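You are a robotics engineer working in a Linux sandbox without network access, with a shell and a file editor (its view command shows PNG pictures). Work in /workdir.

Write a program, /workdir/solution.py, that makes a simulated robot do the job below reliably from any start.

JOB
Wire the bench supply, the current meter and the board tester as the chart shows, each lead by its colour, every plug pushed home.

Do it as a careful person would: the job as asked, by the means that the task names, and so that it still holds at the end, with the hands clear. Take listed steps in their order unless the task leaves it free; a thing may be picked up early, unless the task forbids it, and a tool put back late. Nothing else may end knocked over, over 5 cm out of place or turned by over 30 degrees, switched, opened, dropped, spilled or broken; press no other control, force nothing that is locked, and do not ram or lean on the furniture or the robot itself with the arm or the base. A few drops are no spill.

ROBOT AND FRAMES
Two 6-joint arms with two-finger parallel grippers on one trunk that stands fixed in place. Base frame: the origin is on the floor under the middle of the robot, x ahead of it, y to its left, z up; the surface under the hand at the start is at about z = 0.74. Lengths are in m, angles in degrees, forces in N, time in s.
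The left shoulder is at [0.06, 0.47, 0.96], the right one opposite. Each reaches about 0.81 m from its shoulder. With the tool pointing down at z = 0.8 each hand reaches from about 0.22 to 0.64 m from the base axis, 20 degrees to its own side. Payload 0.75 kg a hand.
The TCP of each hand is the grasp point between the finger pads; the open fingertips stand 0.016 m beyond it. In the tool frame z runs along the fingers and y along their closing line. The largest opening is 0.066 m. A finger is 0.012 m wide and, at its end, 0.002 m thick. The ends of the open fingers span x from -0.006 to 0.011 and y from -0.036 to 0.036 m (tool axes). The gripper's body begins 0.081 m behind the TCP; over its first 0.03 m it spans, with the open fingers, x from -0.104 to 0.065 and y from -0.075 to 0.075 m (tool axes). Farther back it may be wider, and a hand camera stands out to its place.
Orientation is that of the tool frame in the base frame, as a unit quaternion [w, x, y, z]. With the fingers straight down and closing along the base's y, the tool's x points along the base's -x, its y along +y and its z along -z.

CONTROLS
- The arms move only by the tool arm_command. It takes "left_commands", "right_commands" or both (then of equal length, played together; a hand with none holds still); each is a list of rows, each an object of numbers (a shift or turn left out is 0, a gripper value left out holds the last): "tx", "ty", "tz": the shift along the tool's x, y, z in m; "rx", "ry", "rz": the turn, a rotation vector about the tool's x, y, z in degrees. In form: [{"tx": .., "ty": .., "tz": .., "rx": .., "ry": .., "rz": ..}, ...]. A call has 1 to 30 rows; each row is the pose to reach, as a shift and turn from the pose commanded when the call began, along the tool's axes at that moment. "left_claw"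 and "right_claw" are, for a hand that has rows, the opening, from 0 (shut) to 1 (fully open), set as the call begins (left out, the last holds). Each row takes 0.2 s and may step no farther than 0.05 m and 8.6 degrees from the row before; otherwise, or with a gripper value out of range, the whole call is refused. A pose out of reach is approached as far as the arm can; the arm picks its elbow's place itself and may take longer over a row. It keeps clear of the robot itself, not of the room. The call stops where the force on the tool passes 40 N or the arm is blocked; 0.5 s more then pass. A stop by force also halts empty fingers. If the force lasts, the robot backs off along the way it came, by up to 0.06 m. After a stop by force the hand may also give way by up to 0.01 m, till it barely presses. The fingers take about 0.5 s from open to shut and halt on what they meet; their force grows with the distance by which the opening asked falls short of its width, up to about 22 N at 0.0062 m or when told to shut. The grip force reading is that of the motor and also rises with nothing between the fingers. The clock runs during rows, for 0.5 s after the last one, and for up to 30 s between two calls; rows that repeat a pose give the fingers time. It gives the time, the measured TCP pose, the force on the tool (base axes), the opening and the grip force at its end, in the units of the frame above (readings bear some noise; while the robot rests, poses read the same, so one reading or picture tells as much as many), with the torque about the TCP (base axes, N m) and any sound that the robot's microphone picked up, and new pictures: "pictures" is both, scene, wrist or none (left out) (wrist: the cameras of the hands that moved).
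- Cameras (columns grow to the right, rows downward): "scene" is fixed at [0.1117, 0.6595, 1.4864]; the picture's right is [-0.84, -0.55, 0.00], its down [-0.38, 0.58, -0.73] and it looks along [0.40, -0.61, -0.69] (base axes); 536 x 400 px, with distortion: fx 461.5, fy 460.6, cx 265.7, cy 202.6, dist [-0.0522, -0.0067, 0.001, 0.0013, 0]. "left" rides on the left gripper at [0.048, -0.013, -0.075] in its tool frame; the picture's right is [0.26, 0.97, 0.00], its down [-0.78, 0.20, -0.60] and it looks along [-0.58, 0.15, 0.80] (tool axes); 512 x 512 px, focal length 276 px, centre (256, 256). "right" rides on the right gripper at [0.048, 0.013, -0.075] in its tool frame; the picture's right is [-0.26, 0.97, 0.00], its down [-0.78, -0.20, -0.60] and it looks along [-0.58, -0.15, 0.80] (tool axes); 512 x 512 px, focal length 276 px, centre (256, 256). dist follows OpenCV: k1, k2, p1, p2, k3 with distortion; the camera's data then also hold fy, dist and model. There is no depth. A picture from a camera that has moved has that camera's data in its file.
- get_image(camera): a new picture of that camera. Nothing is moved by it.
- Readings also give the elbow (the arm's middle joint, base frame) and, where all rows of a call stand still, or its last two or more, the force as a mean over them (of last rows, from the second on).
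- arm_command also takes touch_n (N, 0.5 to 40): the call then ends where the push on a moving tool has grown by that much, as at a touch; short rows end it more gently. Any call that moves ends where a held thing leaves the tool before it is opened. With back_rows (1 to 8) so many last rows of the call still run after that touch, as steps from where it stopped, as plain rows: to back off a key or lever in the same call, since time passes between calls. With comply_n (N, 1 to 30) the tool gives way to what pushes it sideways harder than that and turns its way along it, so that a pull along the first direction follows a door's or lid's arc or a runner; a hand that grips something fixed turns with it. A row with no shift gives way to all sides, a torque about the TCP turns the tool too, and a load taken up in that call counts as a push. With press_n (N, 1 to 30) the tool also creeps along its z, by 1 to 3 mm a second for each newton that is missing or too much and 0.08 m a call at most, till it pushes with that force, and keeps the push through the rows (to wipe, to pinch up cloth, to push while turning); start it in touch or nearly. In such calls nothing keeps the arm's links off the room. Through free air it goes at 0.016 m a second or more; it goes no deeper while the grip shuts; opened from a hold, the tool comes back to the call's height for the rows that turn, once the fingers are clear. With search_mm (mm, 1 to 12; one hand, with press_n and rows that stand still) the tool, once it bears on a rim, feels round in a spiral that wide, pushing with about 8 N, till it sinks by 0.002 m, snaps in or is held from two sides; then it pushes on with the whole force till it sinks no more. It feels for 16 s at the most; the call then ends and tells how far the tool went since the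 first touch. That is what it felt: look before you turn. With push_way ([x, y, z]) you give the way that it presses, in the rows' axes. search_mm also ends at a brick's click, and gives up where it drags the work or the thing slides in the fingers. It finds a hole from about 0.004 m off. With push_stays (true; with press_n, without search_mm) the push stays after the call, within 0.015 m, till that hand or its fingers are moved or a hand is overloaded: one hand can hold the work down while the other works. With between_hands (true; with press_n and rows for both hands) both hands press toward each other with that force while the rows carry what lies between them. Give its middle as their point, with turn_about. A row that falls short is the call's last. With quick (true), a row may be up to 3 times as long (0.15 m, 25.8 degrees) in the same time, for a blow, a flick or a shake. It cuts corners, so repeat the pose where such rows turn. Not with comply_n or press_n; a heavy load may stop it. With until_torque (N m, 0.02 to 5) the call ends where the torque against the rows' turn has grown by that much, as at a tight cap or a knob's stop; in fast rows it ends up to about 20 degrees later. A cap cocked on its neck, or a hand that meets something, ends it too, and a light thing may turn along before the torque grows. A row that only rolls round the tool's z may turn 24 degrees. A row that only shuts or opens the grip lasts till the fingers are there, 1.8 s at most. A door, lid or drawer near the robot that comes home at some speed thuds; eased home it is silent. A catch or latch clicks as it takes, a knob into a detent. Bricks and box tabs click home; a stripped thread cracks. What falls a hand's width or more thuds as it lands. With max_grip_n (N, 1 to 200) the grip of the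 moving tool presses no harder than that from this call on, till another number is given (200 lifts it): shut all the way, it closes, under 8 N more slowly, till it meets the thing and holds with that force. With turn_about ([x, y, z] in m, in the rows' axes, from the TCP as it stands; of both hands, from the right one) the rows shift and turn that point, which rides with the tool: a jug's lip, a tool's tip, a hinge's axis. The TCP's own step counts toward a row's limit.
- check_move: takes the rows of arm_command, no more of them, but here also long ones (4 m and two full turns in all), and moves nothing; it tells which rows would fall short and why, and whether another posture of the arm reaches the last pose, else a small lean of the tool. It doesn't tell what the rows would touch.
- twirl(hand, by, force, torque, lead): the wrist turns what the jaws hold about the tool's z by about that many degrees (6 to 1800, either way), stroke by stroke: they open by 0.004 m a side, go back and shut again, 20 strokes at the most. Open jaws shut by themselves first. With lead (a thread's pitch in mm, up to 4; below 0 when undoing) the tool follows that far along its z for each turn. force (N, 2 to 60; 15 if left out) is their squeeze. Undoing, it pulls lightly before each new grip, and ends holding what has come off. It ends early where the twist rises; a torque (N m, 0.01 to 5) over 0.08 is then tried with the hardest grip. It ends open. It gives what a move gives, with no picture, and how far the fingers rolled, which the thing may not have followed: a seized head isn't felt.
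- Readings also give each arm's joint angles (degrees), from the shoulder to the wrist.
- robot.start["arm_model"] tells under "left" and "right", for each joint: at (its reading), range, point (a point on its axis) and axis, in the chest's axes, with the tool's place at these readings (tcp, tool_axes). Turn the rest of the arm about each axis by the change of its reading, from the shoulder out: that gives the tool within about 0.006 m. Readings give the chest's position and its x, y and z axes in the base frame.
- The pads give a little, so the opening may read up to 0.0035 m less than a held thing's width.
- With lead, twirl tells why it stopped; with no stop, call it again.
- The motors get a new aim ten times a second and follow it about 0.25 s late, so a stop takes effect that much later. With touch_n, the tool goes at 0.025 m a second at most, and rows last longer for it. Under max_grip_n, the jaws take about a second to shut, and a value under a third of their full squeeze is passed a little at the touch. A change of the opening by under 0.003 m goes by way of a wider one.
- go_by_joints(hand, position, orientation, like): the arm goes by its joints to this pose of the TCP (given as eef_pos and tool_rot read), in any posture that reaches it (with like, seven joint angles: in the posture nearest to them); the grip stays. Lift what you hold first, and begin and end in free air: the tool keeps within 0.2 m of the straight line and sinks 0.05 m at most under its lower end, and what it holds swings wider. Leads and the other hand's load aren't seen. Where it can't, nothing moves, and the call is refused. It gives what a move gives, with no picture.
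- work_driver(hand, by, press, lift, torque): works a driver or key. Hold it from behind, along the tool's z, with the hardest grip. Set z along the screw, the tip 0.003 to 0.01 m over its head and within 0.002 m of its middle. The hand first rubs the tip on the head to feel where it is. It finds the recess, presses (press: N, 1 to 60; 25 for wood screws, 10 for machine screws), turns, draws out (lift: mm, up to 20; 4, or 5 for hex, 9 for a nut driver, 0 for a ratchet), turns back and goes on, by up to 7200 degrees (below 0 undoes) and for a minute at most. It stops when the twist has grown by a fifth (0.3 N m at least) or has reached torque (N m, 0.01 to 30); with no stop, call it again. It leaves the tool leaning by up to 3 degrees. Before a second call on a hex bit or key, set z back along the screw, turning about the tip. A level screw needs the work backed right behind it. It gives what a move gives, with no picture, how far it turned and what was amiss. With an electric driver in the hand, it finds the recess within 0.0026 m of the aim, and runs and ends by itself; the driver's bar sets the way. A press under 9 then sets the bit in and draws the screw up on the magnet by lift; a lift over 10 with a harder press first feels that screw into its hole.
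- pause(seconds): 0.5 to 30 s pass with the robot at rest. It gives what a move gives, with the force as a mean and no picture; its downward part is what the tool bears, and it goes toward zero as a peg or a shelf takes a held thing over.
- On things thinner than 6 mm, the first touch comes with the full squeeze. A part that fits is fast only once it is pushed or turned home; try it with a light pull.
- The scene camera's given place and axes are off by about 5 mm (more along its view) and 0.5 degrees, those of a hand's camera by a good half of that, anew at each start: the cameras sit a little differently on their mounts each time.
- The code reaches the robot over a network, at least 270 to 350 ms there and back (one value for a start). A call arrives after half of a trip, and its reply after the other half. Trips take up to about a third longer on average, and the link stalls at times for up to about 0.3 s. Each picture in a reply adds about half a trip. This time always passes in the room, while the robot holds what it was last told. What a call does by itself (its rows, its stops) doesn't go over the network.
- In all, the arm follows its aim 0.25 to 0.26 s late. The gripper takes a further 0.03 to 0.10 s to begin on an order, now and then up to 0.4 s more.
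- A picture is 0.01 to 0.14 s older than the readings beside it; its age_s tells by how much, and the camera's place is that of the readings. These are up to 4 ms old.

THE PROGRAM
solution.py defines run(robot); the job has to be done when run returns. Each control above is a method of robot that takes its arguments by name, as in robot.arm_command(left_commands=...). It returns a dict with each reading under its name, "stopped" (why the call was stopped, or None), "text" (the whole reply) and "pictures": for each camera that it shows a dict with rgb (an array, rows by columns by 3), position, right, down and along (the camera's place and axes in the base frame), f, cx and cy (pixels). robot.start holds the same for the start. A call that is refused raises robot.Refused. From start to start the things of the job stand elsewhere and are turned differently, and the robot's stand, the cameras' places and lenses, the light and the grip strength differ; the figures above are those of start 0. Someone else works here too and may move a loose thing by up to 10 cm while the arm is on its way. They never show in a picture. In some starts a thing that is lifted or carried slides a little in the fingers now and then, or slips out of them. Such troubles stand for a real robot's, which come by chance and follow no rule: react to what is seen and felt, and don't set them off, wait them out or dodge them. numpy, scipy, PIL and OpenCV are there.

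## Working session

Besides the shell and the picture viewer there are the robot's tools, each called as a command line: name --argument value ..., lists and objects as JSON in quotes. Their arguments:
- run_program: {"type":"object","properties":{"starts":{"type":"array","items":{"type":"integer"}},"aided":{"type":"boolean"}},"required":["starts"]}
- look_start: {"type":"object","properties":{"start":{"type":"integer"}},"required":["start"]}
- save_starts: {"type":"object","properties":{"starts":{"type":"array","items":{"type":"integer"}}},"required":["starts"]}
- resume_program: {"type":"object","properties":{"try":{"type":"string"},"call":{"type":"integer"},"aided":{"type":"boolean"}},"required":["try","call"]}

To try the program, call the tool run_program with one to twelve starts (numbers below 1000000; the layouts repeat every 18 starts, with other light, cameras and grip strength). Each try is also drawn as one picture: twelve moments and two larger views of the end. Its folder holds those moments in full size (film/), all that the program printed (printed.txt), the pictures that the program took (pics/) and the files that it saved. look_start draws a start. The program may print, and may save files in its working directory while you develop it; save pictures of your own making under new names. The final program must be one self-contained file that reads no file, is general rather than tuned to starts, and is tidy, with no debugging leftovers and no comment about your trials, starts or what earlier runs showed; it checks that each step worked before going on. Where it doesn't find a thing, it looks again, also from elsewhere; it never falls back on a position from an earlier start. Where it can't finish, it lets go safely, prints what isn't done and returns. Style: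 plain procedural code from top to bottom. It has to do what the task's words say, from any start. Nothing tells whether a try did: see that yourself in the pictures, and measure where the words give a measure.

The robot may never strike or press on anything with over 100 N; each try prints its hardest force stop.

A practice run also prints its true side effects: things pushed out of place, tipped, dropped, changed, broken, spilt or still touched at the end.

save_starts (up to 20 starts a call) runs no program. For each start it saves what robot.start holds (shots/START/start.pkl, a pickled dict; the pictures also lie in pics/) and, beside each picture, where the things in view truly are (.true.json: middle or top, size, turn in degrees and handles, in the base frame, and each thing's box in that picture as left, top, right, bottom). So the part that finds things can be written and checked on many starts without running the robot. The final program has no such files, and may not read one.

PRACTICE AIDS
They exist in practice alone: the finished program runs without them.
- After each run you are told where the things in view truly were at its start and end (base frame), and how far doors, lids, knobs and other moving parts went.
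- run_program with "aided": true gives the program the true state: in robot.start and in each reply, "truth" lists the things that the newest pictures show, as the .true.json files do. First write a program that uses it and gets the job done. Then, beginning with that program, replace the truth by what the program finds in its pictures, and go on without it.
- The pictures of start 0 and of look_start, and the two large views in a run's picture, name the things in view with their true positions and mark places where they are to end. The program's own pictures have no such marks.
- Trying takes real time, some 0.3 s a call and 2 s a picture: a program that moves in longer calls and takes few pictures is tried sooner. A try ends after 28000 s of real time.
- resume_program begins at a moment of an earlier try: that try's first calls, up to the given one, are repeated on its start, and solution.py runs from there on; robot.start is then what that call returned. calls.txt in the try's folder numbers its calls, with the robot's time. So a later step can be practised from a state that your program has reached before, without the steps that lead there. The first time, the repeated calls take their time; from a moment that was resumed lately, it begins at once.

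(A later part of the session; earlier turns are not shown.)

```bash
cd /workdir && cat parts/40_calib.py parts/50_motion.py parts/60_plugs.py
```

```text
# ---------------------------------------------------------------- calibration on the instrument fronts

def true_pose(arm, joints):
    """Where the tool really is at these joint readings."""
    position, axes = forward(arm.hand, joints + arm.offsets)
    return position + arm.shift, axes


def joints_for(arm, pose):
    """The joint readings at which the tool really has this pose."""
    return inverse(arm.hand, (pose[0] - arm.shift, pose[1])) - arm.offsets


def camera_of(job, view):
    arm = job.arms[view.hand]
    return compose(true_pose(arm, view.joints), arm.mount)


def view_of(job, reply, hand):
    picture = reply["pictures"][hand]
    view = SimpleNamespace(hand=hand, image=np.asarray(picture["rgb"], np.float32), focal=picture["f"],
                           centre=np.array([picture["cx"], picture["cy"]]) - 0.5, gap=reply[hand + "_finger_gap"],
                           joints=inverse(hand, read_pose(reply, hand)))
    view.clear = clear_of_fingers(view, job.arms[hand].mount)
    return view


def finger_outline(view, _):
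    rows = []
    for side in (-1, 1):
        blade = (FINGER[0] + [0, view.gap / 2, 0]) * [1, side, 1]
        for a, b, begin, end, spacing in ((0, 1, 0.2, 0.8, 0.4), (1, 2, 0.04, 0.85, 1.5), (4, 3, 0.45, 0.95, 1.5)):
            span = blade[b] - blade[a]
            rows.append(segment(blade[a] + begin * span, blade[a] + end * span, spacing * MM, side * GREY))
    return np.vstack(rows)


def calibrate_mount(arm, views):
    """Finds the camera's place on the hand from the outline of the fingers."""
    whole = np.pad(np.full(np.subtract(views[0].clear.shape, 8), 9, np.float32), 4)
    bare = [SimpleNamespace(**{**vars(view), "clear": whole}) for view in views]
    fit = fit_pose(bare, [(np.zeros(3), np.eye(3))] * len(views), invert(arm.mount), finger_outline,
                   (4, 4, 4, 0.3, 0.3, 0.3), (24, 16, 10, 6, 3, 2), invert(arm.given_mount))
    if fit.share > 0.4:
        arm.mount = invert(fit.pose)
    for view in views:
        view.clear = clear_of_fingers(view, arm.mount)
    return fit.share > 0.4


def front_outline(name):
    """The borders of an instrument's panel and sockets; x points into the case, y left, z up."""
    colour, width, sockets = BOXES[name]
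    step = np.subtract(PAINT["black"], colour)
    step, half = step / np.linalg.norm(step), width / 2 - 3 * MM
    rows = [segment((0, half, PANEL_TOP), (0, -half, PANEL_TOP), 5 * MM, step),
            segment((0, -half, PANEL_BOTTOM), (0, half, PANEL_BOTTOM), 5 * MM, step)]
    for lead, y in sockets.items():
        if lead == "white":
            corners = np.array([(0, 1, 1), (0, -1, 1), (0, -1, -1), (0, 1, -1)]) * (0, *PLATE_HALF)
        else:
            angle = np.linspace(0, 2 * np.pi, 28, endpoint=False)
            corners = RING_RADIUS * 1.006 * np.c_[0 * angle, np.cos(angle), np.sin(angle)]
        corners = corners + (-0.3 * MM, y, 0)
        for a, b in zip(corners, np.roll(corners, -1, axis=0)):
            rows.append(segment(0.85 * a + 0.15 * b, 0.15 * a + 0.85 * b, 2 * MM, GREY))
    return np.vstack(rows)


def match_front(view, camera, name, pose, margin):
    """Slides a drawing of the front over the picture, within its plane; gives the match and the best pose."""
    colour, width, sockets = BOXES[name]
    cell = 1.5 * MM

    def grid(wide, high):
        columns, rows = int((width / 2 + wide) / cell), int(high / cell)
        return np.meshgrid(np.arange(-columns, columns + 1) * cell, np.arange(-26 - rows, 19 + rows) * cell)

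    y, z = grid(0, 0)
    drawing = np.where(((z > PANEL_BOTTOM) & (z < PANEL_TOP))[..., None], PAINT["black"], colour).astype(np.float32)
    for lead, middle in sockets.items():
        plate = (abs(y - middle) < PLATE_HALF[0]) & (abs(z) < PLATE_HALF[1])
        drawing[plate if lead == "white" else np.hypot(y - middle, z) < RING_RADIUS] = PAINT[lead]
    y, z = grid(*margin)
    pixels = project(view, place(compose(invert(camera), pose), np.dstack([0 * y, y, z])))
    seen = np.repeat((sample(view.clear, pixels) > 1)[..., None], 3, axis=2).astype(np.float32)
    image, drawing = (sample(view.image, pixels) - 100) * seen, drawing - 100

    def sums(a, b):
        return cv2.matchTemplate(a, b, cv2.TM_CCORR)

    ones = np.ones_like(drawing)
    count, mean_image, mean_drawing = np.maximum(sums(seen, ones), 1), sums(image, ones), sums(seen, drawing)
    scatter = (sums(image ** 2, ones) - mean_image ** 2 / count) * (sums(seen, drawing ** 2) - mean_drawing ** 2 / count)
    match = (sums(image, drawing) - mean_image * mean_drawing / count) / np.sqrt(np.maximum(scatter, 1e6))
    match *= np.clip((count / ones.size - 0.2) / 0.25, 0, 1) * (0.8 + 0.2 * count / ones.size)
    best = np.unravel_index(match.argmax(), match.shape)
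    rise, left = (np.array(best) - (np.array(match.shape) - 1) / 2) * cell
    return float(match[best]), shifted(pose, [0, left, rise])


def sight_boxes(job, view):
    """Notes where the picture shows the instrument fronts; those not known yet are searched for widely."""
    camera = camera_of(job, view)
    for name in BOXES:
        if name in job.boxes:
            guesses, margin = [job.boxes[name]], (0.03, 0.03)
        else:
            guesses = [(np.array([x, camera[0][1], job.table + SOCKET_HEIGHT]), about_z(yaw))
                       for x in np.arange(0.40, 0.65, 0.03) for yaw in (-12, 0, 12)]
            margin = (0.4, 0.04)
        match, pose = max((match_front(view, camera, name, guess, margin) for guess in guesses), key=lambda m: m[0])
        distance = np.linalg.norm(pose[0] - camera[0])
        if match < 0.5 or distance > 0.45 or pose[1][:, 0] @ (pose[0] - camera[0]) < 0.4 * distance:
            continue
        outline = front_outline(name)
        spread = (15, 10, 10, 3, 3, 3) if name in job.boxes else (30, 20, 20, 4, 4, 8)
        fit = fit_pose([view], [camera], pose, lambda *_: outline, spread, (6, 4, 3, 2, 2))
        if fit.share > 0.65 and fit.count > 0.4 * len(outline):
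            weight = np.linalg.cholesky(np.linalg.inv(0.3 * fit.covariance + np.diag([0.04] * 3 + [0.005] * 3))).T
            job.sightings.append(SimpleNamespace(hand=view.hand, joints=view.joints, name=name, weight=weight,
                                                 local=compose(invert(camera), fit.pose)))
            job.boxes.setdefault(name, (fit.pose[0], about_z(heading(fit.pose[1]))))


def calibrate(job):
    """Fits the joint offsets of both arms and the places of the instruments to all sightings."""
    names = list(job.boxes)
    arms = [job.arms[hand] for hand in HANDS]

    def adopt(x):
        for arm, values in zip(arms, x[:18].reshape(2, 9)):
            arm.offsets, arm.shift = values[:6], values[6:] * MM
        job.table = x[18] * MM
        for name, (ahead, left, yaw) in zip(names, x[19:].reshape(-1, 3)):
            job.boxes[name] = np.array([ahead * MM, left * MM, job.table + SOCKET_HEIGHT]), about_z(yaw)

    def errors(x):
        adopt(x)
        seen = [compose(invert(job.boxes[s.name]), compose(camera_of(job, s), s.local)) for s in job.sightings]
        slips = np.c_[[pose[0] / MM for pose in seen],
                      Rotation.from_matrix([pose[1] for pose in seen]).as_rotvec(degrees=True)]
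        return np.r_[np.einsum("nij,nj->ni", [s.weight for s in job.sightings], slips).ravel(),
                     x[:18] / np.tile([1, 0.5, 0.5, 3, 2, 3, 3, 3, 3], 2), (x[18] - 740) / 2]

    if job.sightings:
        start = np.concatenate([np.r_[arm.offsets, arm.shift / MM] for arm in arms] + [[job.table / MM]]
                               + [np.r_[job.boxes[n][0][:2] / MM, heading(job.boxes[n][1])] for n in names])
        adopt(least_squares(errors, start, loss="soft_l1", f_scale=2, max_nfev=15).x)


def new_job(robot):
    job = SimpleNamespace(robot=robot, reply=robot.start, arms={}, boxes={}, sightings=[], table=0.74,
                          filled=set(), lying={lead: [] for lead in PLUGS}, busy=None)
    for hand in HANDS:
        picture = robot.start["pictures"][hand]
        axes = Rotation.from_matrix(np.c_[picture["right"], picture["down"], picture["along"]]).as_matrix()
        pose = read_pose(robot.start, hand)
        mount = compose(invert(pose), (np.array(picture["position"], float), axes))
        job.arms[hand] = SimpleNamespace(hand=hand, aim=inverse(hand, pose), aim_known=False, mount=mount,
                                         given_mount=mount, offsets=np.zeros(6), shift=np.zeros(3))
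    return job


# ---------------------------------------------------------------- moving

def joints_now(job, hand):
    return inverse(hand, read_pose(job.reply, hand))


def pose_now(job, hand):
    return true_pose(job.arms[hand], joints_now(job, hand))


def gap_now(job, hand):
    return job.reply[hand + "_finger_gap"]


def reachable(joints, leeway=0):
    """Inside the joint ranges, and away from the stretched elbow and the straight wrist."""
    return bool(np.all(joints >= np.subtract((-170, -95, 31, -150, 10, -168), leeway))
                and np.all(joints <= np.add((170, 63, 168, 150, 119, 168), leeway)))


def with_position(hand, joints, position):
    """The same wrist angles, with the first three joints changed so that the tool is at position."""
    joints = joints.copy()
    for _ in range(4):
        points, axes, pose = arm_chain(hand, joints)
        step = np.linalg.lstsq(np.cross(axes[:3], pose[0] - points[:3]).T, position - pose[0], rcond=None)[0]
        joints[:3] += np.clip(np.degrees(step), -15, 15)
    return joints


def glide(hand, start, goal, stride=0.035):
    """Joint angles for the rows of a straight, eased move; the wrist joints turn evenly."""
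    begin, end = forward(hand, start), forward(hand, goal)
    sweep = max(np.linalg.norm(turn_between(begin[1], end[1])), np.abs(goal - start).max())
    count = int(np.ceil(1.3 * max(np.linalg.norm(end[0] - begin[0]) / stride, sweep / 6, 0.1)))
    shares = np.arange(1, count + 1) / count
    shares -= 0.3 * np.sin(2 * np.pi * shares) / (2 * np.pi)
    return [with_position(hand, start + share * (goal - start), begin[0] + share * (end[0] - begin[0]))
            for share in shares]


def take_aim(job, hand, rise):
    """Rows count from the last command, which is unknown at first and after a stop: this sets a known one."""
    position, axes = read_pose(job.reply, hand)
    position = position + rise * UP
    x, y, z, w = Rotation.from_matrix(axes).as_quat()
    arm = job.arms[hand]
    try:
        job.reply = job.robot.go_by_joints(hand=hand, position=position.tolist(), orientation=[w, x, y, z],
                                           like=job.reply[hand + "_joint angles"])
        arm.aim, arm.aim_known = inverse(hand, (position, axes)), not job.reply["stopped"]
    except job.robot.Refused:
        arm.aim = joints_now(job, hand)


def send(job, hand, path, gap=None, picture=False):
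    """Plays the rows that lead through these joint angles; tells whether they ran to their end."""
    arm = job.arms[hand]
    poses = [forward(hand, arm.aim)]
    for joints in path:
        pose, last = forward(hand, joints), poses[-1]
        shift, twist = pose[0] - last[0], turn_between(last[1], pose[1])
        count = int(max(np.linalg.norm(shift) / 0.045, np.linalg.norm(twist) / 8)) + 1
        poses += [(last[0] + shift * k / count, last[1] @ turn(twist * k / count)) for k in range(1, count + 1)]
    while len(poses) > 1:
        origin, rows = poses[0], []
        for position, axes in poses[1:31]:
            twist = turn_between(origin[1], axes)
            rows.append(dict(zip(("tx", "ty", "tz", "rx", "ry", "rz"),
                                 np.r_[origin[1].T @ (position - origin[0]), twist].tolist())))
            if np.linalg.norm(twist) > 120:
                break
        poses = poses[len(rows):]
        order = {hand + "_commands": rows, "pictures": "wrist" if picture and len(poses) == 1 else "none"}
        if gap is not None:
            order[hand + "_claw"] = min(1.0, gap / OPEN_GAP)
        job.reply = job.robot.arm_command(**order)
        if job.reply["stopped"]:
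            arm.aim, arm.aim_known = joints_now(job, hand), False
            return False
    arm.aim = path[-1]
    return True


def slack(hand, joints):
    """By how much each joint's aim must differ from its angle to turn it down, and to turn it up."""
    points = arm_chain(hand, joints)[0]
    reach = np.linalg.norm((points[3] - points[0])[:2])
    return (np.array([-0.08, 0.3 - 4.3 * reach, -0.55, -0.15, -0.1, -0.15]),
            np.array([0.06, 0.15 - 1.15 * reach, -0.08, 0.15, 0.1, 0.15]))


def aim_for(job, hand, goal):
    """The joint angles to command so that the joints, with their weight and friction, come to rest at goal."""
    now = joints_now(job, hand)
    down, up = slack(hand, goal)
    lead = np.clip(job.arms[hand].aim - now, down - 0.5, up + 0.4)
    lead = np.where(np.abs(goal - now) > 2, (down + up) / 2, lead)
    lead = np.where(goal > now + 0.02, np.maximum(lead, up), lead)
    return goal + np.where(goal < now - 0.02, np.minimum(lead, down), lead)


def go(job, hand, pose, gap=None, picture=False, stride=0.035):
    """A straight move to a true pose of the tool."""
    arm = job.arms[hand]
    path = glide(hand, arm.aim, aim_for(job, hand, joints_for(arm, pose)), stride)
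    return send(job, hand, path + path[-1:] * 2, gap, picture)


def settle(job, hand, position, tolerance):
    """Nudges the first three joints till the tool is at position; tells whether nothing stopped them."""
    arm = job.arms[hand]
    for _ in range(4):
        if np.linalg.norm(pose_now(job, hand)[0] - position) < tolerance:
            break
        goal = with_position(hand, joints_now(job, hand) + arm.offsets, position - arm.shift) - arm.offsets
        if not send(job, hand, [np.r_[aim_for(job, hand, goal)[:3], arm.aim[3:]]] * 2):
            return False
    return True


def look(job, hand):
    """The newest picture of this hand's camera; one is taken if the last reply holds none."""
    if hand not in job.reply.get("pictures", {}):
        send(job, hand, [job.arms[hand].aim], picture=True)
    return view_of(job, job.reply, hand)


# ---------------------------------------------------------------- seeing plugs

def plug_size(lead):
    """The length of the metal, and the body's width and height."""
    metal, body, _ = PLUGS[lead]
    return metal[0][0] * MM, 2 * body[1][1] * MM, 2 * body[1][2] * MM


def plug_parts(lead):
    """Corner points of the metal, the body, the boot and a stub of cable."""
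    end = PLUGS[lead][2][-1][0]
    return [np.array([(x, a * y, b * z) for x, w, h, cut in sections for y, z in ((w, h - cut), (w - cut, h))
                      for a in (-1, 1) for b in (-1, 1)]) * MM
            for sections in PLUGS[lead] + [[(end, 2, 2, 1), (end - 8, 2.5, 2.5, 1)]]]


def plug_outline(lead, view, local, metal):
    """The visible silhouette of a plug whose pose in the camera's frame is local, with its metal or without."""
    parts = plug_parts(lead)
    pixels = [project(view, place(local, part)).astype(np.float32) for part in parts]
    hulls = [cv2.convexHull(p, returnPoints=False)[:, 0] for p in pixels]
    spacing = max(0.7 * MM, 1.5 * local[0][2] / view.focal)
    from_behind = invert(local)[0][0] < 0
    rows = []
    for index in (0, 1, 2) if metal else (1, 2):
        corners = parts[index][hulls[index]]
        outline = np.vstack([segment(a, b, spacing, TINT[lead] if index else (0, 0, 0))
                             for a, b in zip(corners, np.roll(corners, -1, axis=0))
                             if np.linalg.norm(b - a) > 0.3 * spacing] or [np.zeros((0, 9))])
        for other in {0, 1, 2, 3} - {index, 0 if from_behind else None}:
            if (index, other) != (0, 1) or from_behind:
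                border = pixels[other][hulls[other]]
                side = np.roll(border, -1, axis=0) - border
                offset = project(view, place(local, outline[:, :3]))[:, None] - border
                inward = (side[:, 0] * offset[..., 1] - side[:, 1] * offset[..., 0]) / np.hypot(*side.T)
                outline = outline[inward.min(axis=1) < -1]
        rows.append(outline)
    return np.vstack(rows)


def fit_plug(lead, view, camera, prior, spread, starts, metal=False, pivot=MIDDLE):
    """The best fit of a plug's outline from several starts: shifts along it in mm and tilts about the pivot."""
    def outline_of(_, local):
        return plug_outline(lead, view, shifted(local, -pivot), metal) - np.r_[pivot, np.zeros(6)]

    prior = shifted(prior, pivot)
    scale = view.focal / np.linalg.norm(prior[0] - camera[0]) * MM
    fits = [fit_pose([view], [camera], compose(prior, ([along * MM, 0, 0], about_y(tilt))), outline_of, spread,
                     (2 + 2 * scale, 2 + scale, 3, 2, 2), prior) for along, tilt in starts]
    most = max(fit.count for fit in fits)
    best = max(fits, key=lambda fit: fit.share * min(fit.count, 0.8 * most))
    best.pose = shifted(best.pose, -pivot)
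    return best


def top_view(job, view):
    """The picture laid flat on the table at 1 mm a cell, relative to the table's own colour.

    Gives it with the cells that show the table or what lies on it, and the place of cell (0, 0).
    """
    camera = camera_of(job, view)
    free = (view.clear > 3).astype(np.uint8)
    for corners in obstacles(job)[1:]:
        local = place(invert(camera), corners)
        if local[:, 2].max() > 0.01:
            fill_hull(free, project(view, local), 0)
    origin = np.array([0.17, np.clip(camera[0][1] - 0.4, -0.6, -0.2)])
    x, y = np.meshgrid(origin[0] + np.arange(450) * MM, origin[1] + np.arange(800) * MM, indexing="ij")
    points = np.dstack([x, y, np.full_like(x, job.table + 5.5 * MM)])
    local = place(invert(camera), points)
    pixels = project(view, local)
    distance = np.linalg.norm(local, axis=2)
    valid = (sample(free, pixels) > 0) & (camera[0][2] - job.table > 0.4 * distance) & (distance < 0.45)
    image = sample(view.image, pixels) + 4
    if valid.sum() < 500:
        return image, valid & False, origin
    light = image[valid].min(axis=1)
    return image / np.median(image[valid][light >= np.percentile(light, 60)], axis=0), valid, origin


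def likeness(lead, image, valid):
    """How much each cell of a top view looks like this lead, or like the bare table, from 0 to 1.

    The white lead has the table's colour: for it, this marks the thin shadow along its edges.
    """
    red, green, blue = np.moveaxis(image, 2, 0)
    most, least = image.max(axis=2), image.min(axis=2)
    value = np.minimum((least - 0.35) / 0.1, (least / most - 0.7) / 0.1)
    if lead == "red":
        value = ((red - np.maximum(green, blue)) / most - 0.25) / 0.2
    elif lead == "yellow":
        value = ((np.minimum(red, green) - blue) / most - 0.3) / 0.2
    elif lead == "blue":
        value = ((blue - red) / most - 0.25) / 0.2
    elif lead == "black":
        value = np.minimum((0.58 - most) / 0.15, (0.2 - most + least) / 0.08)
    elif lead == "white":
        green = cv2.GaussianBlur(green, (0, 0), 0.7)
        dip = cv2.morphologyEx(green, cv2.MORPH_BLACKHAT, cv2.getStructuringElement(cv2.MORPH_ELLIPSE, (7, 7)))
        value = (dip / green - 0.008) / 0.025 * cv2.erode(np.uint8(valid & (value > 0.3)), np.ones((5, 5)))
    return np.where(valid, np.clip(value, 0, 1), 0).astype(np.float32)


def shape_tests(lead, image, valid):
    """The cells that may be a plug's middle, and tests: a map, probes in the plug's frame and the mean needed."""
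    paint, table = likeness(lead, image, valid), likeness("table", image, valid)
    body = [(x, y) for x in (-23, -18, -13, -8, -4) for y in (-4, 0, 4)]
    if lead == "white":
        rim = cv2.dilate(paint, np.ones((3, 3)))
        middles = (cv2.blur(table - paint, (9, 9)) > 0.75) & (cv2.blur(paint, (35, 35)) > 0.1)
        return middles, [(table - paint, body, 0.95), (rim, [(x, y) for x in (-23, -14, -5) for y in (-10, 10)], 0.9),
                         (rim, [(x, y) for x in (-35, -41, -47) for y in (-4, 4)], 0.8),
                         (cv2.dilate(rim, np.ones((7, 7))), [(5, -6), (6, 0), (5, 6)], 1),
                         (1 - paint, [(18, -4), (18, 4), (-40, -12), (-40, 12), (-14, -19), (-14, 19)], 0.9)]
    paint = cv2.blur(paint, (2, 2), anchor=(0, 0))
    return cv2.blur(paint, (7, 7)) > 0.75, [
        (paint, body, 1), (paint, [(-31, 0), (-35, 0), (-39, 0), (-43, 0)], 0.7),
        (1 - paint, [(7, -4), (7, 4), (9, 0), (13, 0)], 0.9),
        (1 - paint, [(x, y) for x in (-22, -14, -6) for y in (-13, 13)] + [(-37, -8), (-37, 8)], 0.9),
        (np.where(valid, table, 0.6), [(x, y) for x in (-40, -25, -10, 5) for y in (-19, 19)], 0.7)]


def plug_guesses(job, lead, image, valid, origin):
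    """Rough poses at which a top view shows something with the colour and shape of this lead's plug."""
    middles, tests = shape_tests(lead, image, valid)
    seeds = np.argwhere(middles[::2, ::2]) * 2
    yaws = np.arange(0, 360, 7.5)
    turns = np.array([about_z(yaw)[:2, :2] for yaw in yaws])
    score = np.ones((len(seeds), len(yaws)))
    for values, probes, needed in tests:
        offsets = np.round(np.einsum("yij,pj->ypi", turns, np.add(probes, (14, 0)))).astype(int) + 60
        cells = seeds[:, None, None] + offsets
        mean = np.pad(values, 60)[cells[..., 0], cells[..., 1]].mean(axis=2)
        score *= np.minimum(mean / needed, 0.9 + 0.1 * mean)
        seeds, score = seeds[score.max(axis=1) > 0.35], score[score.max(axis=1) > 0.35]
    guesses = []
    while len(seeds) and score.max() > 0.35 and len(guesses) < 7:
        seed, yaw = np.unravel_index(score.argmax(), score.shape)
        position = np.r_[origin + seeds[seed] * MM, job.table + plug_size(lead)[2] / 2]
        guesses.append((float(score.max()), shifted((position, about_z(yaws[yaw])), -MIDDLE)))
        alike = np.cos(np.radians(yaws - yaws[yaw])) > 0
        score[np.outer(np.linalg.norm(seeds - seeds[seed], axis=1) < 16, alike)] = 0
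    return guesses


def apart(a, b):
    """The distance between the middles of two plugs."""
    return np.linalg.norm(place(a, MIDDLE) - place(b, MIDDLE))


def find_plugs(job, view, lead, flat=None):
    """The plugs of this lead that the picture shows lying on the table, the surest first."""
    camera = camera_of(job, view)
    fits, found = [], []
    for score, pose in plug_guesses(job, lead, *(flat or top_view(job, view))):
        if score > 0.55:
            fit = fit_plug(lead, view, camera, pose, (4, 4, 1, 1, 2, 8), ((0, 0), (-4, 0), (4, 0)), lead == "white")
            if fit.count > 25 and fit.share * score > 0.55:
                fits.append(SimpleNamespace(pose=fit.pose, sureness=fit.share * score))
    for plug in sorted(fits, key=lambda plug: -plug.sureness):
        if all(apart(plug.pose, other.pose) > 0.02 for other in found):
            found.append(plug)
    return found
```

```bash
cd /workdir && cat parts/62_plan.py parts/70_search.py parts/80_work.py
```

```text
# ---------------------------------------------------------------- keeping clear

def block(ranges):
    return np.array([(x, y, z) for x in ranges[0] for y in ranges[1] for z in ranges[2]]) * MM


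def case_corners(name):
    half = BOXES[name][1] / 2 / MM + 2
    return block(((0, 120), (-half, half), (-44, 28)))


def socket_pose(job, lead, name):
    return shifted(job.boxes[name], [0, BOXES[name][2][lead], 0])


def obstacles(job, spared=None):
    """The corners of the deck, the instruments and the plugs that sit in them."""
    things = [block(DECK)] + [place(pose, case_corners(name)) for name, pose in job.boxes.items()]
    things += [place(socket_pose(job, *socket), block(((-50, 0), (-8, 8), (-6, 6))))
               for socket in job.filled if socket != spared]
    return np.array(things)


def hand_parts(gap):
    return finger_parts(gap) + [block(ranges) for ranges in HAND_BLOCKS]


def clearance(pose, parts, things):
    """At least how far the convex parts, carried at this pose, stay from all the things."""
    ways = block([(-1, 0, 1)] * 3)
    ways = np.vstack([ways, ways @ pose[1].T, np.cross(ways[:, None], pose[1].T).reshape(-1, 3)])
    lengths = np.linalg.norm(ways, axis=1)
    ways = (ways[lengths > 1e-6] / lengths[lengths > 1e-6, None]).T
    nearest = np.array([(place(pose, part) @ ways).min(axis=0) for part in parts])
    return (nearest[:, None] - (things @ ways).max(axis=1)).max(axis=2).min()


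def lowest(pose, parts):
    return place(pose, np.vstack(parts))[:, 2].min()


def feasible(job, hand, pose, gap, margin, spared=None):
    return (reachable(joints_for(job.arms[hand], pose))
            and clearance(pose, hand_parts(gap), obstacles(job, spared)) > margin)


def raised(pose, rise):
    return pose[0] + rise * UP, pose[1]


def route(job, hand, goal, parts):
    """Joint angles that lead to the goal joints clear of everything, as low and as straight as may be."""
    arm, things, start = job.arms[hand], obstacles(job), joints_now(job, hand)
    ends = [true_pose(arm, start), true_pose(arm, goal)]
    margin = min([0.012] + [clearance(pose, parts, things) - 0.002 for pose in ends])
    floor = min([job.table + 0.04] + [lowest(pose, parts) - 0.004 for pose in ends])
    middle = joints_for(arm, (np.array([0.34, 0.22 * SIDE[hand], job.table + 0.18]), tool_axes(0, 0)))
    for detour in ([], [middle]):
        for height in job.table + np.array([0, 0.075, 0.1, 0.13, 0.17]):
            stops = [joints_for(arm, raised(pose, max(0, height - pose[0][2]))) for pose in ends]
            stops = [start, stops[0], *detour, stops[1], goal]
            path = [joints for a, b in zip(stops, stops[1:]) if np.abs(a - b).max() > 0.01
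                    for joints in glide(hand, a, b)]
            poses = [true_pose(arm, joints) for joints in path]
            if (all(reachable(joints, 6) for joints in path) and all(lowest(pose, parts) > floor for pose in poses)
                    and all(clearance(pose, parts, things) > margin for pose in poses)):
                return path or [goal]
    return None


def travel(job, hand, pose, gap=None, picture=False, load=()):
    """Takes the hand, with the parts in load, to a true pose by a clear way; tells whether it got there."""
    arm = job.arms[hand]
    if not arm.aim_known:
        take_aim(job, hand, 0.01)
    goal = joints_for(arm, pose)
    path = route(job, hand, goal, hand_parts(max(gap or 0, gap_now(job, hand))) + list(load))
    if path is None:
        return False
    leads = np.linspace(arm.aim - joints_now(job, hand), aim_for(job, hand, goal) - goal, len(path) + 1)[1:]
    path = list(path + leads)
    return send(job, hand, path + path[-1:] * 2, gap, picture)


# ---------------------------------------------------------------- choosing grips

def grip_pose(lead, pitch, roll=0, depth=None):
    """The tool's pose in a plug's frame: the fingertips are just behind the shoulder, depth below the axis."""
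    _, width, height = plug_size(lead)
    axes = tool_axes(0, pitch, roll)
    tips = np.vstack(finger_parts(width, [FINGER[0][[0, 1, 3, 5]]])) @ axes.T
    rise = -(depth or height / 2) - tips[:, 2].min()
    return np.array([-5.5 * MM - tips[:, 0].max(), -rise * np.tan(np.radians(roll)), rise]), axes


def approach_gap(lead):
    return plug_size(lead)[1] + 8 * MM


def hover_pose(plug, grip):
    return compose(shifted(plug, [-0.015, 0, 0.05]), grip)


def can_grip(job, hand, lead, plug, grip):
    return all(feasible(job, hand, pose, approach_gap(lead), 0.005)
               for pose in (compose(plug, grip), hover_pose(plug, grip)))


def line_up(job, socket, roll, grip, back):
    """The tool's pose that holds a plug on its socket's axis, so far short of home."""
    return compose(compose(socket_pose(job, *socket), (np.array([-back, 0, 0]), turn([roll, 0, 0]))), grip)


def insertion_roll(job, hand, socket, grip):
    """The cost and the roll about its axis with which this hand best pushes a plug home, or None."""
    options = []
    for roll in (0,) if socket[0] == "white" else (0, -10, 10, -20, 20):
        poses = [line_up(job, socket, roll, grip, back) for back in (-0.002, 0.05, 0.1)]
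        if all(feasible(job, hand, pose, approach_gap(socket[0]), 0, socket) for pose in poses):
            joints = np.array([joints_for(job.arms[hand], pose) for pose in poses])
            cramped = max(0, 50 - joints[:, 2].min()) / 5 + max(0, 20 - joints[:, 4].min()) / 4
            options.append((abs(roll) / 10 + cramped, roll))
    return min(options, default=None)


def direct_grip(job, socket, plug):
    """The hand and the grip that take this plug from the table straight into the socket, or None."""
    lead, options = socket[0], []
    for hand in HANDS:
        for pitch in (30, 35, 25, 40, 20):
            insertion = insertion_roll(job, hand, socket, grip_pose(lead, pitch))
            for roll in (0, -6, 6, -12, 12) if insertion else ():
                if can_grip(job, hand, lead, plug, grip_pose(lead, pitch, roll)):
                    options.append((insertion[0] + abs(pitch - 30) / 5 + abs(roll) / 2, hand, pitch, roll))
                    break
    return min(options, default=None)


# ---------------------------------------------------------------- getting to know the bench

def park(job, hand):
    return travel(job, hand, (np.array([0.28, 0.38 * SIDE[hand], job.table + 0.24]), tool_axes(0, 0)))


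def use(job, hand):
    """Only one arm works over the bench at a time; the other one waits at its side."""
    if job.busy not in (hand, None):
        park(job, job.busy)
    job.busy = hand


def look_from(job, hand, pose, gap):
    """A picture from this pose, or None where the hand cannot go there."""
    if not feasible(job, hand, pose, gap, 0.008):
        return None
    use(job, hand)
    return look(job, hand) if travel(job, hand, pose, gap, picture=True) else None


def learn_arm(job, hand):
    """Looks at the instruments from many sides to calibrate this arm; tells whether all is in place."""
    side, own = SIDE[hand], "meter" if hand == "left" else "tester"
    views = []
    for x, y, yaw in ((0.36, 0.16, 10), (0.38, 0.02, -5), (0.33, 0.28, 0), (0.3, 0.1, -15), (0.3, 0.2, 25)):
        if len(views) < 2 or not {own, "supply"} <= set(job.boxes):
            pose = np.array([x, y * side, job.table + 0.19]), tool_axes(yaw * side, 35)
            views += filter(None, [look_from(job, hand, pose, OPEN_GAP)])
            if len(views) > 1 and calibrate_mount(job.arms[hand], views):
                job.sightings = [sighting for sighting in job.sightings if sighting.hand != hand]
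                for view in views:
                    sight_boxes(job, view)
                    calibrate(job)
    for name, aside, back, rise, yaw, pitch in (
            ("supply", 0.04, 0.12, 0.06, 30, 15), ("supply", 0.05, 0.07, 0.025, 0, 30), ("supply", 0, 0.08, 0.03, -45, 30),
            (own, 0, 0.1, 0.08, -75, 10), (own, 0, 0.06, 0.02, 0, 30), (own, 0, 0.07, 0.06, 0, 0),
            (own, 0, 0.09, 0.05, 55, 20)):
        if name in job.boxes:
            box = job.boxes[name]
            forward_line = box[1] @ about_z(yaw * side)[:, 0]
            position = place(box, np.array([0, aside * side, rise])) - back * forward_line
            position -= max(0, box[1][:, 0] @ (position - box[0]) + 0.075 * (yaw != 0)) * box[1][:, 0]
            for step in range(6):
                pose = position + step * np.array([-0.01, 0.01 * side, 0]), box[1] @ tool_axes(yaw * side, pitch)
                view = look_from(job, hand, pose, OPEN_GAP)
                if view:
                    sight_boxes(job, view)
                    calibrate(job)
                    break
    return sum(sighting.hand == hand for sighting in job.sightings) >= 4


def survey(job, leads, near=0.0):
    """Looks over the table, first round y = near, till the loose plugs of these leads are found."""
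    seen = {lead: [] for lead in leads}
    for spots in SURVEY_SPOTS:
        for x, y, height, yaw in sorted(spots, key=lambda spot: abs(spot[1] - near)):
            missing = [lead for lead in leads
                       if sum(plug.sureness > 0.7 for plug in seen[lead]) < len(open_sockets(job, lead))]
            pose = np.array([x, y, job.table + height]), tool_axes(yaw, 0)
            view = missing and look_from(job, "left" if y > 0 else "right", pose, OPEN_GAP)
            if view:
                flat = top_view(job, view)
                for lead in missing:
                    plugs = sorted(seen[lead] + find_plugs(job, view, lead, flat), key=lambda plug: -plug.sureness)
                    seen[lead] = [plug for rank, plug in enumerate(plugs) if in_work_area(job, plug.pose)
                                  and all(apart(plug.pose, other.pose) > 0.02 for other in plugs[:rank])]
    for lead in leads:
        job.lying[lead] = [plug.pose for plug in seen[lead][:len(open_sockets(job, lead))]]


def in_work_area(job, plug):
    """On the table between the robot and the instruments, or beside them."""
    middle = place(plug, MIDDLE)
    return 0.18 < middle[0] < max(box[0][0] for box in job.boxes.values()) + 0.08 and abs(middle[1]) < 0.52


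def sockets_of(lead):
    """The two sockets that the chart joins with this lead, from left to right."""
    return [(lead, name) for name in BOXES if lead in BOXES[name][2]]


def open_sockets(job, lead):
    return [socket for socket in sockets_of(lead) if socket not in job.filled]


# ---------------------------------------------------------------- picking up

def level(job, lead, plug):
    """The plug's pose without the small tilts that a fit leaves, lying on the table."""
    axes = about_z(heading(plug[1]))
    return shifted((np.r_[place(plug, MIDDLE)[:2], job.table + plug_size(lead)[2] / 2], axes), -MIDDLE)


def look_again(job, hand, lead, plug, grip):
    """Hovers over the place where a plug was seen and gives its pose now, or None where it is gone."""
    view = look_from(job, hand, hover_pose(plug, grip), approach_gap(lead))
    found = [fit.pose for fit in find_plugs(job, view, lead) if apart(fit.pose, plug) < 0.12] if view else []
    return level(job, lead, min(found, key=lambda pose: apart(pose, plug))) if found else None


def holding(job, hand, lead):
    return -4 * MM < gap_now(job, hand) - plug_size(lead)[1] < 1.5 * MM


def set_gap(job, hand, gap):
    if not job.arms[hand].aim_known:
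        take_aim(job, hand, 0.0)
    return send(job, hand, [job.arms[hand].aim] * 4, gap)


def back_away(job, hand, lead, shift):
    """Opens the fingers a little and draws them away from the plug."""
    set_gap(job, hand, approach_gap(lead) + 3 * MM)
    position, axes = pose_now(job, hand)
    go(job, hand, (position + shift, axes), stride=0.02)


def pick_up(job, hand, lead, plug, pitch, roll):
    """Grips a plug that the hand hovers over; gives the plug's pose in the tool's frame, or None."""
    grip = grip_pose(lead, pitch, roll)
    above = raised(compose(plug, grip), 0.016)
    if not (go(job, hand, above, stride=0.015) and settle(job, hand, above[0], 0.8 * MM)):
        return None
    view = look(job, hand)
    fit = fit_plug(lead, view, camera_of(job, view), plug, (3, 2, 1, 1, 2, 4), ((0, 0),), lead == "white")
    print("  low", fit.count, round(fit.share, 2), (plug[1].T @ (fit.pose[0] - plug[0]) / MM).round(1))
    if fit.share < 0.4:
        return None
    plug = level(job, lead, fit.pose)
    if not go(job, hand, raised(compose(plug, grip), -2 * MM), stride=0.006) or not set_gap(job, hand, 0.0):
        return None
    offset = compose(invert(plug), pose_now(job, hand))[0] - grip[0]
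    print("  grip", (offset / MM).round(1), round(gap_now(job, hand) / MM, 1))
    if not holding(job, hand, lead):
        return None
    return invert((grip_pose(lead, pitch)[0] + [offset[0], 0, grip[0][2] - grip_pose(lead, pitch)[0][2]],
                   tool_axes(0, pitch)))


def carry(job, hand, lead, held, pose, rise):
    """Lifts the plug, takes it over the tool pose given and lowers it there; tells whether it is still held."""
    load = [place(held, part) for part in plug_parts(lead)]
    now = pose_now(job, hand)
    height = max(now[0][2], pose[0][2]) + rise
    return (go(job, hand, raised(now, height - now[0][2]), stride=0.02)
            and travel(job, hand, raised(pose, height - pose[0][2]), load=load)
            and go(job, hand, pose, stride=0.015) and holding(job, hand, lead))


def measure_held(job, hand, lead, held, tilts):
    """The plug's pose in the fingers as the hand camera shows it, or None where it cannot be made out."""
    view = look(job, hand)
    fit = fit_plug(lead, view, job.arms[hand].mount, held, (1.5, 0.5, 1, 2, 10, 1.5), [(0, tilt) for tilt in tilts],
                   lead == "white", PINCH)
    moved = compose(invert(shifted(held, PINCH)), shifted(fit.pose, PINCH))
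    print("  held", fit.count, round(fit.share, 2), (moved[0] / MM).round(1), turn_between(np.eye(3), moved[1]).round(1))
    return fit.pose if fit.share > 0.45 and fit.count > 30 else None


# ---------------------------------------------------------------- pushing home

def push_lead(hand, joints, force):
    """By how much the aim of each joint must lead it for the tool to push with this force."""
    points, axes, pose = arm_chain(hand, joints)
    return np.r_[np.degrees(np.cross(axes[:3], pose[0] - points[:3]) @ force / STIFFNESS), 0, 0, 0]


def push(job, hand, socket, roll, held, most):
    """Steps along the socket's axis, adding force as the plug lags, till it stops; gives how far short of home."""
    arm, grip, length = job.arms[hand], invert(held), plug_size(socket[0])[0]
    home = line_up(job, socket, roll, grip, 0)
    way = socket_pose(job, *socket)[1][:, 0]

    def short():
        return way @ (home[0] - pose_now(job, hand)[0])

    def on_axis(back):
        return joints_for(arm, (home[0] - back * way, home[1]))

    goal = on_axis(short() - 2 * MM)
    trim, force, stalls = aim_for(job, hand, goal) - goal, 0.0, 0
    for _ in range(45):
        before = short()
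        goal = on_axis(before - 2 * MM)
        if not send(job, hand, [goal + trim + push_lead(hand, goal, force * way)] * 2):
            break
        gain, inside = before - short(), length - short()
        off = compose(invert(socket_pose(job, *socket)), compose(pose_now(job, hand), held))
        job.trace.append(np.r_[short() / MM, force, place(off, np.array([length, 0, 0]))[1:] / MM])
        stalls = stalls + 1 if gain < 0.4 * MM else 0
        if short() < -2.5 * MM or (stalls > 1 and force >= (most if inside > 3 * MM else 4)):
            break
        trim += (0.7 if inside < 3 * MM else 0.4) * (on_axis(short()) - joints_now(job, hand))
        if inside > -1 * MM:
            force = float(np.clip(force + 1.3 * (1.6 - gain / MM), 0, most if inside > 3 * MM else 4))
    stopped_at = short()
    if arm.aim_known:
        now = joints_now(job, hand)
        send(job, hand, list(np.linspace(arm.aim, now + np.mean(slack(hand, now), axis=0), 6)[1:]))
    return stopped_at


def inspect(job, hand, socket):
    """How far short of home the socket's plug sits, seen from above, or None where no plug is seen in it."""
    lead, name = socket
    for yaw, pitch in ((-40, 15), (-40, 25), (0, 20), (40, 20), (-60, 30), (0, 35)):
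        pose = compose(socket_pose(job, *socket), (MIDDLE, tool_axes(yaw * SIDE[hand], pitch)))
        view = look_from(job, hand, shifted(pose, [-0.008, 0, -0.062]), 0.04)
        if view:
            camera, outline = camera_of(job, view), front_outline(name)
            front = fit_pose([view], [camera], job.boxes[name], lambda *_: outline, (0.7, 0.7, 0.4, 0.1, 0.1, 0.2),
                             (3, 2, 2))
            home = shifted(front.pose, [0, BOXES[name][2][lead], 0])
            fit = fit_plug(lead, view, camera, home, (8, 0.4, 0.3, 15 if lead != "white" else 2, 2, 2),
                           [(-back, 0) for back in (0, 3, 6, 9, 12)], pivot=np.zeros(3))
            seat = compose(invert(home), fit.pose)
            print("  seat", round(front.share, 2), fit.count, round(fit.share, 2), (seat[0] / MM).round(1),
                  turn_between(np.eye(3), seat[1]).round(1))
            return -seat[0][0] if fit.share > 0.35 else None
    return None


def push_again(job, hand, socket, back):
    """Takes a fresh, deep grip on a plug that sits so far short of home, and pushes it on."""
    lead = socket[0]
    options = [(insertion_roll(job, hand, socket, grip_pose(lead, pitch, depth=0.011)), pitch) for pitch in (30, 35, 40)]
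    (_, roll), pitch = min(option for option in options if option[0])
    grip = grip_pose(lead, pitch, depth=0.011)
    pose = line_up(job, socket, roll, grip, back + 2 * MM)
    above = pose[0] + 0.035 * UP - 0.005 * socket_pose(job, *socket)[1][:, 0], pose[1]
    if (travel(job, hand, above, approach_gap(lead)) and go(job, hand, pose, stride=0.012)
            and settle(job, hand, pose[0], 0.8 * MM) and set_gap(job, hand, 0.0) and holding(job, hand, lead)):
        seat = shifted(socket_pose(job, *socket), [-back, 0, 0])
        held = compose(invert(pose_now(job, hand)), compose(seat, (np.zeros(3), turn([roll, 0, 0]))))
        print("  again", round(push(job, hand, socket, roll, held, 20) / MM, 1))
    back_away(job, hand, lead, [-0.01, 0, 0.04])


def insert(job, hand, socket, held):
    """Carries the held plug to its socket and pushes it in; tells whether it went in."""
    lead, length = socket[0], plug_size(socket[0])[0]
    roll = insertion_roll(job, hand, socket, invert(held))[1]
    job.robot.tag = "carry"
    if not carry(job, hand, lead, held, line_up(job, socket, roll, invert(held), 0.09), 0.025):
        return False
    job.robot.tag = "A"
    held = measure_held(job, hand, lead, held, (0, -10, 10, -20, 20))
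    if not held or not go(job, hand, line_up(job, socket, roll, invert(held), length + 0.012), stride=0.015, picture=True):
        return False
    job.robot.tag = "B"
    held = measure_held(job, hand, lead, held, (0,)) or held
    sight_boxes(job, look(job, hand))
    calibrate(job)
    job.robot.tag = "push"
    short = push(job, hand, socket, roll, held, 16)
    print("  push", round(short / MM, 1))
    return short < length - 3 * MM


def plug_in(job, socket):
    lead = socket[0]
    for attempt in range(4):
        job.robot.tag = "survey"
        if len(job.lying[lead]) < len(open_sockets(job, lead)):
            survey(job, [lead], socket_pose(job, *socket)[0][1])
        if not job.lying[lead]:
            continue
        job.lying[lead].sort(key=lambda pose: pose[0][1])
        plug = level(job, lead, job.lying[lead].pop(-1 if socket == sockets_of(lead)[0] else 0))
        plan = direct_grip(job, socket, plug)
        print(socket, (plug[0] / MM).round(), round(heading(plug[1])), plan and plan[1:])
        if not plan:
            return
        _, hand, pitch, roll = plan
        job.robot.tag = "hover " + lead
        plug = look_again(job, hand, lead, plug, grip_pose(lead, pitch, roll))
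        job.robot.tag = "pick " + lead
        held = plug and pick_up(job, hand, lead, plug, pitch, roll)
        entered = held and insert(job, hand, socket, held)
        job.robot.tag = "release"
        back_away(job, hand, lead, [-0.01, 0, 0.04])
        if entered:
            job.filled.add(socket)
            for _ in range(2):
                job.robot.tag = "inspect " + lead
                back = inspect(job, hand, socket)
                if back is None or back < 0.7 * MM:
                    break
                job.robot.tag = "again"
                push_again(job, hand, socket, back)
            return


def run(robot):
    job = new_job(robot)
    job.trace = []
    for hand in HANDS:
        take_aim(job, hand, 0.0)
        park(job, hand)
    job.robot.tag = "calib"
    print([learn_arm(job, hand) for hand in HANDS], len(job.sightings), {n: (b[0] / MM).round(1).tolist() for n, b in job.boxes.items()})
    job.robot.tag = "survey"
    survey(job, list(PLUGS), -0.3)
    print({lead: len(job.lying[lead]) for lead in PLUGS})
    for lead in sorted(PLUGS, key=lambda lead: -max([0] + [pose[0][0] for pose in job.lying[lead]])):
        for socket in sorted(sockets_of(lead), key=lambda socket: socket[1] != "supply"):
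            plug_in(job, socket)
    park(job, job.busy)
```

```bash
cd /workdir && cat dev/lib.py dev/an.py dev/pic.py dev/t25.py dev/t12.py dev/t19.py; ls runs/014_start0 runs/014_start0/film; du -sh runs; df -h /workdir /tmp | cat
```

```text
import glob,os,pickle,sys
def source(upto=99):
    return ''.join(open(f).read() for f in sorted(glob.glob('/workdir/parts/*.py')) if int(os.path.basename(f)[:2])<=upto)
exec(compile(source(),'/tmp/sol_all.py','exec'),globals())
open('/tmp/sol_all.py','w').write(source())
np.set_printoptions(suppress=True,precision=2,linewidth=220,floatmode='fixed')
from mont import mont
from zoom import zoom
def dots(im,pix,box,s,col=(0,255,0),r=1):
    for u,v in pix:
        if np.isfinite(u) and abs(u)<5000 and abs(v)<5000: cv2.circle(im,(int(((u-box[0]+.5)*s-.5)*8),int(((v-box[1]+.5)*s-.5)*8)),r*8,col,-1,cv2.LINE_AA,3)
def bgr(view): return view.image.clip(0,255).astype(np.uint8)[...,::-1].copy()
def load(run):
    L=pickle.load(open(f'/workdir/runs/{run}/log.pkl','rb'))
    for r in L:
        for p in r.get('pictures',{}).values():
            if p['rgb'].ndim<3: p['rgb']=cv2.imdecode(p['rgb'],1)
    return L
import sys; sys.path.insert(0,'/workdir/dev')
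from lib import *
def open_run(run):
    L=load(run);job=pickle.load(open(f'/workdir/runs/{run}/job.pkl','rb'));return L,job
def hand_of(r):
    k=r['call'][1]
    return k.get('hand') or ('left' if 'left_commands' in k else 'right')
def segments(L):
    out=[]
    for i,r in enumerate(L[1:],1):
        if not out or out[-1][0]!=r['tag']: out.append([r['tag'],i,i])
        out[-1][2]=i
    return out
def trace(L,job,a,b):
    for i in range(a,b+1):
        r=L[i];h=hand_of(r);arm=job.arms[h];q=inverse(h,read_pose(r,h));P=true_pose(arm,q)
        if i==a:
            sock=min(((l,n) for n in BOXES for l in BOXES[n][2]),key=lambda s:np.linalg.norm(socket_pose(job,*s)[0]-P[0]));print(sock,h,q.round());S=socket_pose(job,*sock);R0=P[1]
        print(i,S[1].T@(P[0]-S[0])/MM,'rot',R0@turn_between(R0,P[1]),'lead',r['aim'][h]-q,'F',np.array(r[h+'_ft_force']).round(),'gap %.1f'%(r[h+'_finger_gap']*1000),r['stopped'] or '')
if __name__=='__main__':
    L,job=open_run(sys.argv[1])
    if len(sys.argv)==2:
        print(' '.join(f'{t}:{a}-{b}' for t,a,b in segments(L)))
        T={}
        for t,a,b in segments(L):
            k=T.setdefault(t.split(' ')[0],[0,0,0]);k[0]+=b-a+1;k[1]+=round(L[b]['time_s']-L[a-1]['time_s']);k[2]+=sum(len(L[i].get('pictures',{})) for i in range(a,b+1))
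        print(T)
    else:
        np.set_printoptions(precision=1)
        for a,b in zip(sys.argv[2::2],sys.argv[3::2]): trace(L,job,int(a),int(b))
from an import *
L,job=open_run(sys.argv[1]);cols=int(sys.argv[2]);sc=float(sys.argv[3]);ims=[]
for i in map(int,sys.argv[4:]):
    for h,p in L[i].get('pictures',{}).items():
        im=(255*(p['rgb'][::-1,::-1,::-1]/255.)**.8).astype(np.uint8).copy();cv2.putText(im,f"{i} {L[i].get('tag')}",(4,20),0,.7,(0,255,0),2);ims.append(im)
mont(ims,'v/a.png',cols,sc)
from an import *
L,job=open_run(sys.argv[1]);lead=sys.argv[2];job.filled=set();ims=[]
for i in map(int,sys.argv[3:]):
    r=L[i];v=view_of(job,r,hand_of(r));im,valid,o=top_view(job,v);cam=camera_of(job,v)
    G=plug_guesses(job,lead,im,valid,o)
    for sc,pose in G[:3]:
        f=fit_plug(lead,v,cam,pose,(4,4,1,1,2,8),((0,0),(-4,0),(4,0)),lead=='white')
        print(i,'%.2f'%sc,pose[0]/MM,round(heading(pose[1])),'->',f.pose[0]/MM,round(heading(f.pose[1])),f.count,'%.2f'%f.share)
    c=np.round((true_pose(job.arms[v.hand],v.joints)[0][:2]-o)/MM).astype(int)+80
    cut=lambda a:cv2.resize(np.pad(a,((80,80),(80,80),(0,0)))[c[0]-50:c[0]+50,c[1]-75:c[1]+75][::-1,::-1],None,fx=2.4,fy=2.4,interpolation=cv2.INTER_NEAREST)
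    ims+=[cut((im[...,::-1]*200*valid[...,None]).clip(0,255).astype(np.uint8)),cut(np.dstack([likeness(lead,im,valid)*255]*3).astype(np.uint8))]
mont(ims,'v/a.png',4)
import sys; sys.path.insert(0,'dev')
from lib import *
import json
def truth(s):
    T={}
    for f in glob.glob(f'/workdir/shots/{s%18}/pics/*.true.json'):
        for t in json.load(open(f))['things']:
            if 'plug' in t['name']: T[(t['name'].split()[0],)+tuple(t['centre'][:2])]=t
    return [(k[0],np.array(t['centre']),t['yaw']) for k,t in sorted(T.items())]
if __name__=='__main__':
  C={}
  for s in (0,4,10):
    job=pickle.load(open(f'/tmp/job_013_start{s}.pkl','rb'))
    for v in job.V:
        cam=camera_of(job,v)
        for n,c,yaw in truth(s):
            P=place(invert(cam),c[None]);px=project(v,P)[0]
            if P[0,2]>.03 and (px>70).all() and (px<440).all() and sample(v.clear,px[None])[0]>30:
                box=(int(px[0])-70,int(px[1])-50,int(px[0])+70,int(px[1])+50)
                C.setdefault(n,[]).append((P[0,2],zoom(bgr(v),box,2.6,.8,0)[::-1,::-1]))
  ims=[]
  for n in C: ims+=([i for _,i in sorted(C[n],key=lambda a:a[0])]+[np.zeros((9,9,3),np.uint8)]*5)[:5]
  mont(ims,'v/a.png',5)
import sys; sys.path.insert(0,'dev')
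from lib import *
from t12 import truth
import json,time
def shift(s):
    S=pickle.load(open(f'shots/{s}/start.pkl','rb'));job=new_job(SimpleNamespace(start=S));out=[]
    for h in HANDS:
        v=view_of(job,S,h);cam=camera_of(job,v)
        for name,y0 in (('meter',.255),('supply',.04),('tester',-.175)):
            m,p=match_front(v,cam,name,(np.array([.517,y0,.784]),np.eye(3)),(.09,.06))
            d=p[0]-cam[0];q=cam[0]+d*(.784-cam[0][2])/d[2]
            if m>.5: out.append((m,q[0]-.492,q[1]-y0))
    return np.array(max(out)[1:]) if out else np.zeros(2)*np.nan
P=np.array([shift(s) for s in range(18)]);print((P*1000).round().tolist());SH=np.nan_to_num(np.c_[(P[:,0]>.025)*.05,np.round(P[:,1]/.05)*.05])
if __name__=='__main__':
  print((SH*1000).astype(int).tolist())
  S0=pickle.load(open('shots/0/start.pkl','rb'));job=new_job(SimpleNamespace(start=S0));t=time.time()
  for s in range(18):
    job.boxes={n:(np.array([.492+SH[s,0],y+SH[s,1],.784]),np.eye(3)) for n,y in (('meter',.255),('supply',.04),('tester',-.175))};job.filled=set();out=[]
    for lead in PLUGS:
        socks=[(lead,n) for n in BOXES if lead in BOXES[n][2]];T=sorted([t for t in truth(s) if t[0]==lead],key=lambda t:-t[1][1])
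        for sock,(n,c,y),sg in zip(socks,T,(1,-1)):
            plug=shifted((c,about_z(y+90*sg)),[(38-PLUGS[lead][0][0][0])/2*MM,0,0])
            g=direct_grip(job,sock,plug);job.filled.add(sock)
            out.append(f'{lead[:3]}:NONE({c[0]:.2f},{c[1]:.2f})' if g is None else f'{g[1][0]}{g[2]}/{g[3]}')
    print(s,' '.join(out))
  print((time.time()-t)/180)
runs/014_start0:
calls.txt
film
film.png
job.pkl
log.pkl
pics
printed.txt
solution.py

runs/014_start0/film:
00_0s.png
01_52s.png
02_99s.png
03_150s.png
04_222s.png
05_314s.png
06_493s.png
07_681s.png
08_890s.png
09_1043s.png
10_1219s.png
11_1407s.png
499M	runs
Filesystem      Size  Used Avail Use% Mounted on
/dev/vda        252G  2.9G   79G   4% /
/dev/vda        252G  2.9G   79G   4% /
```

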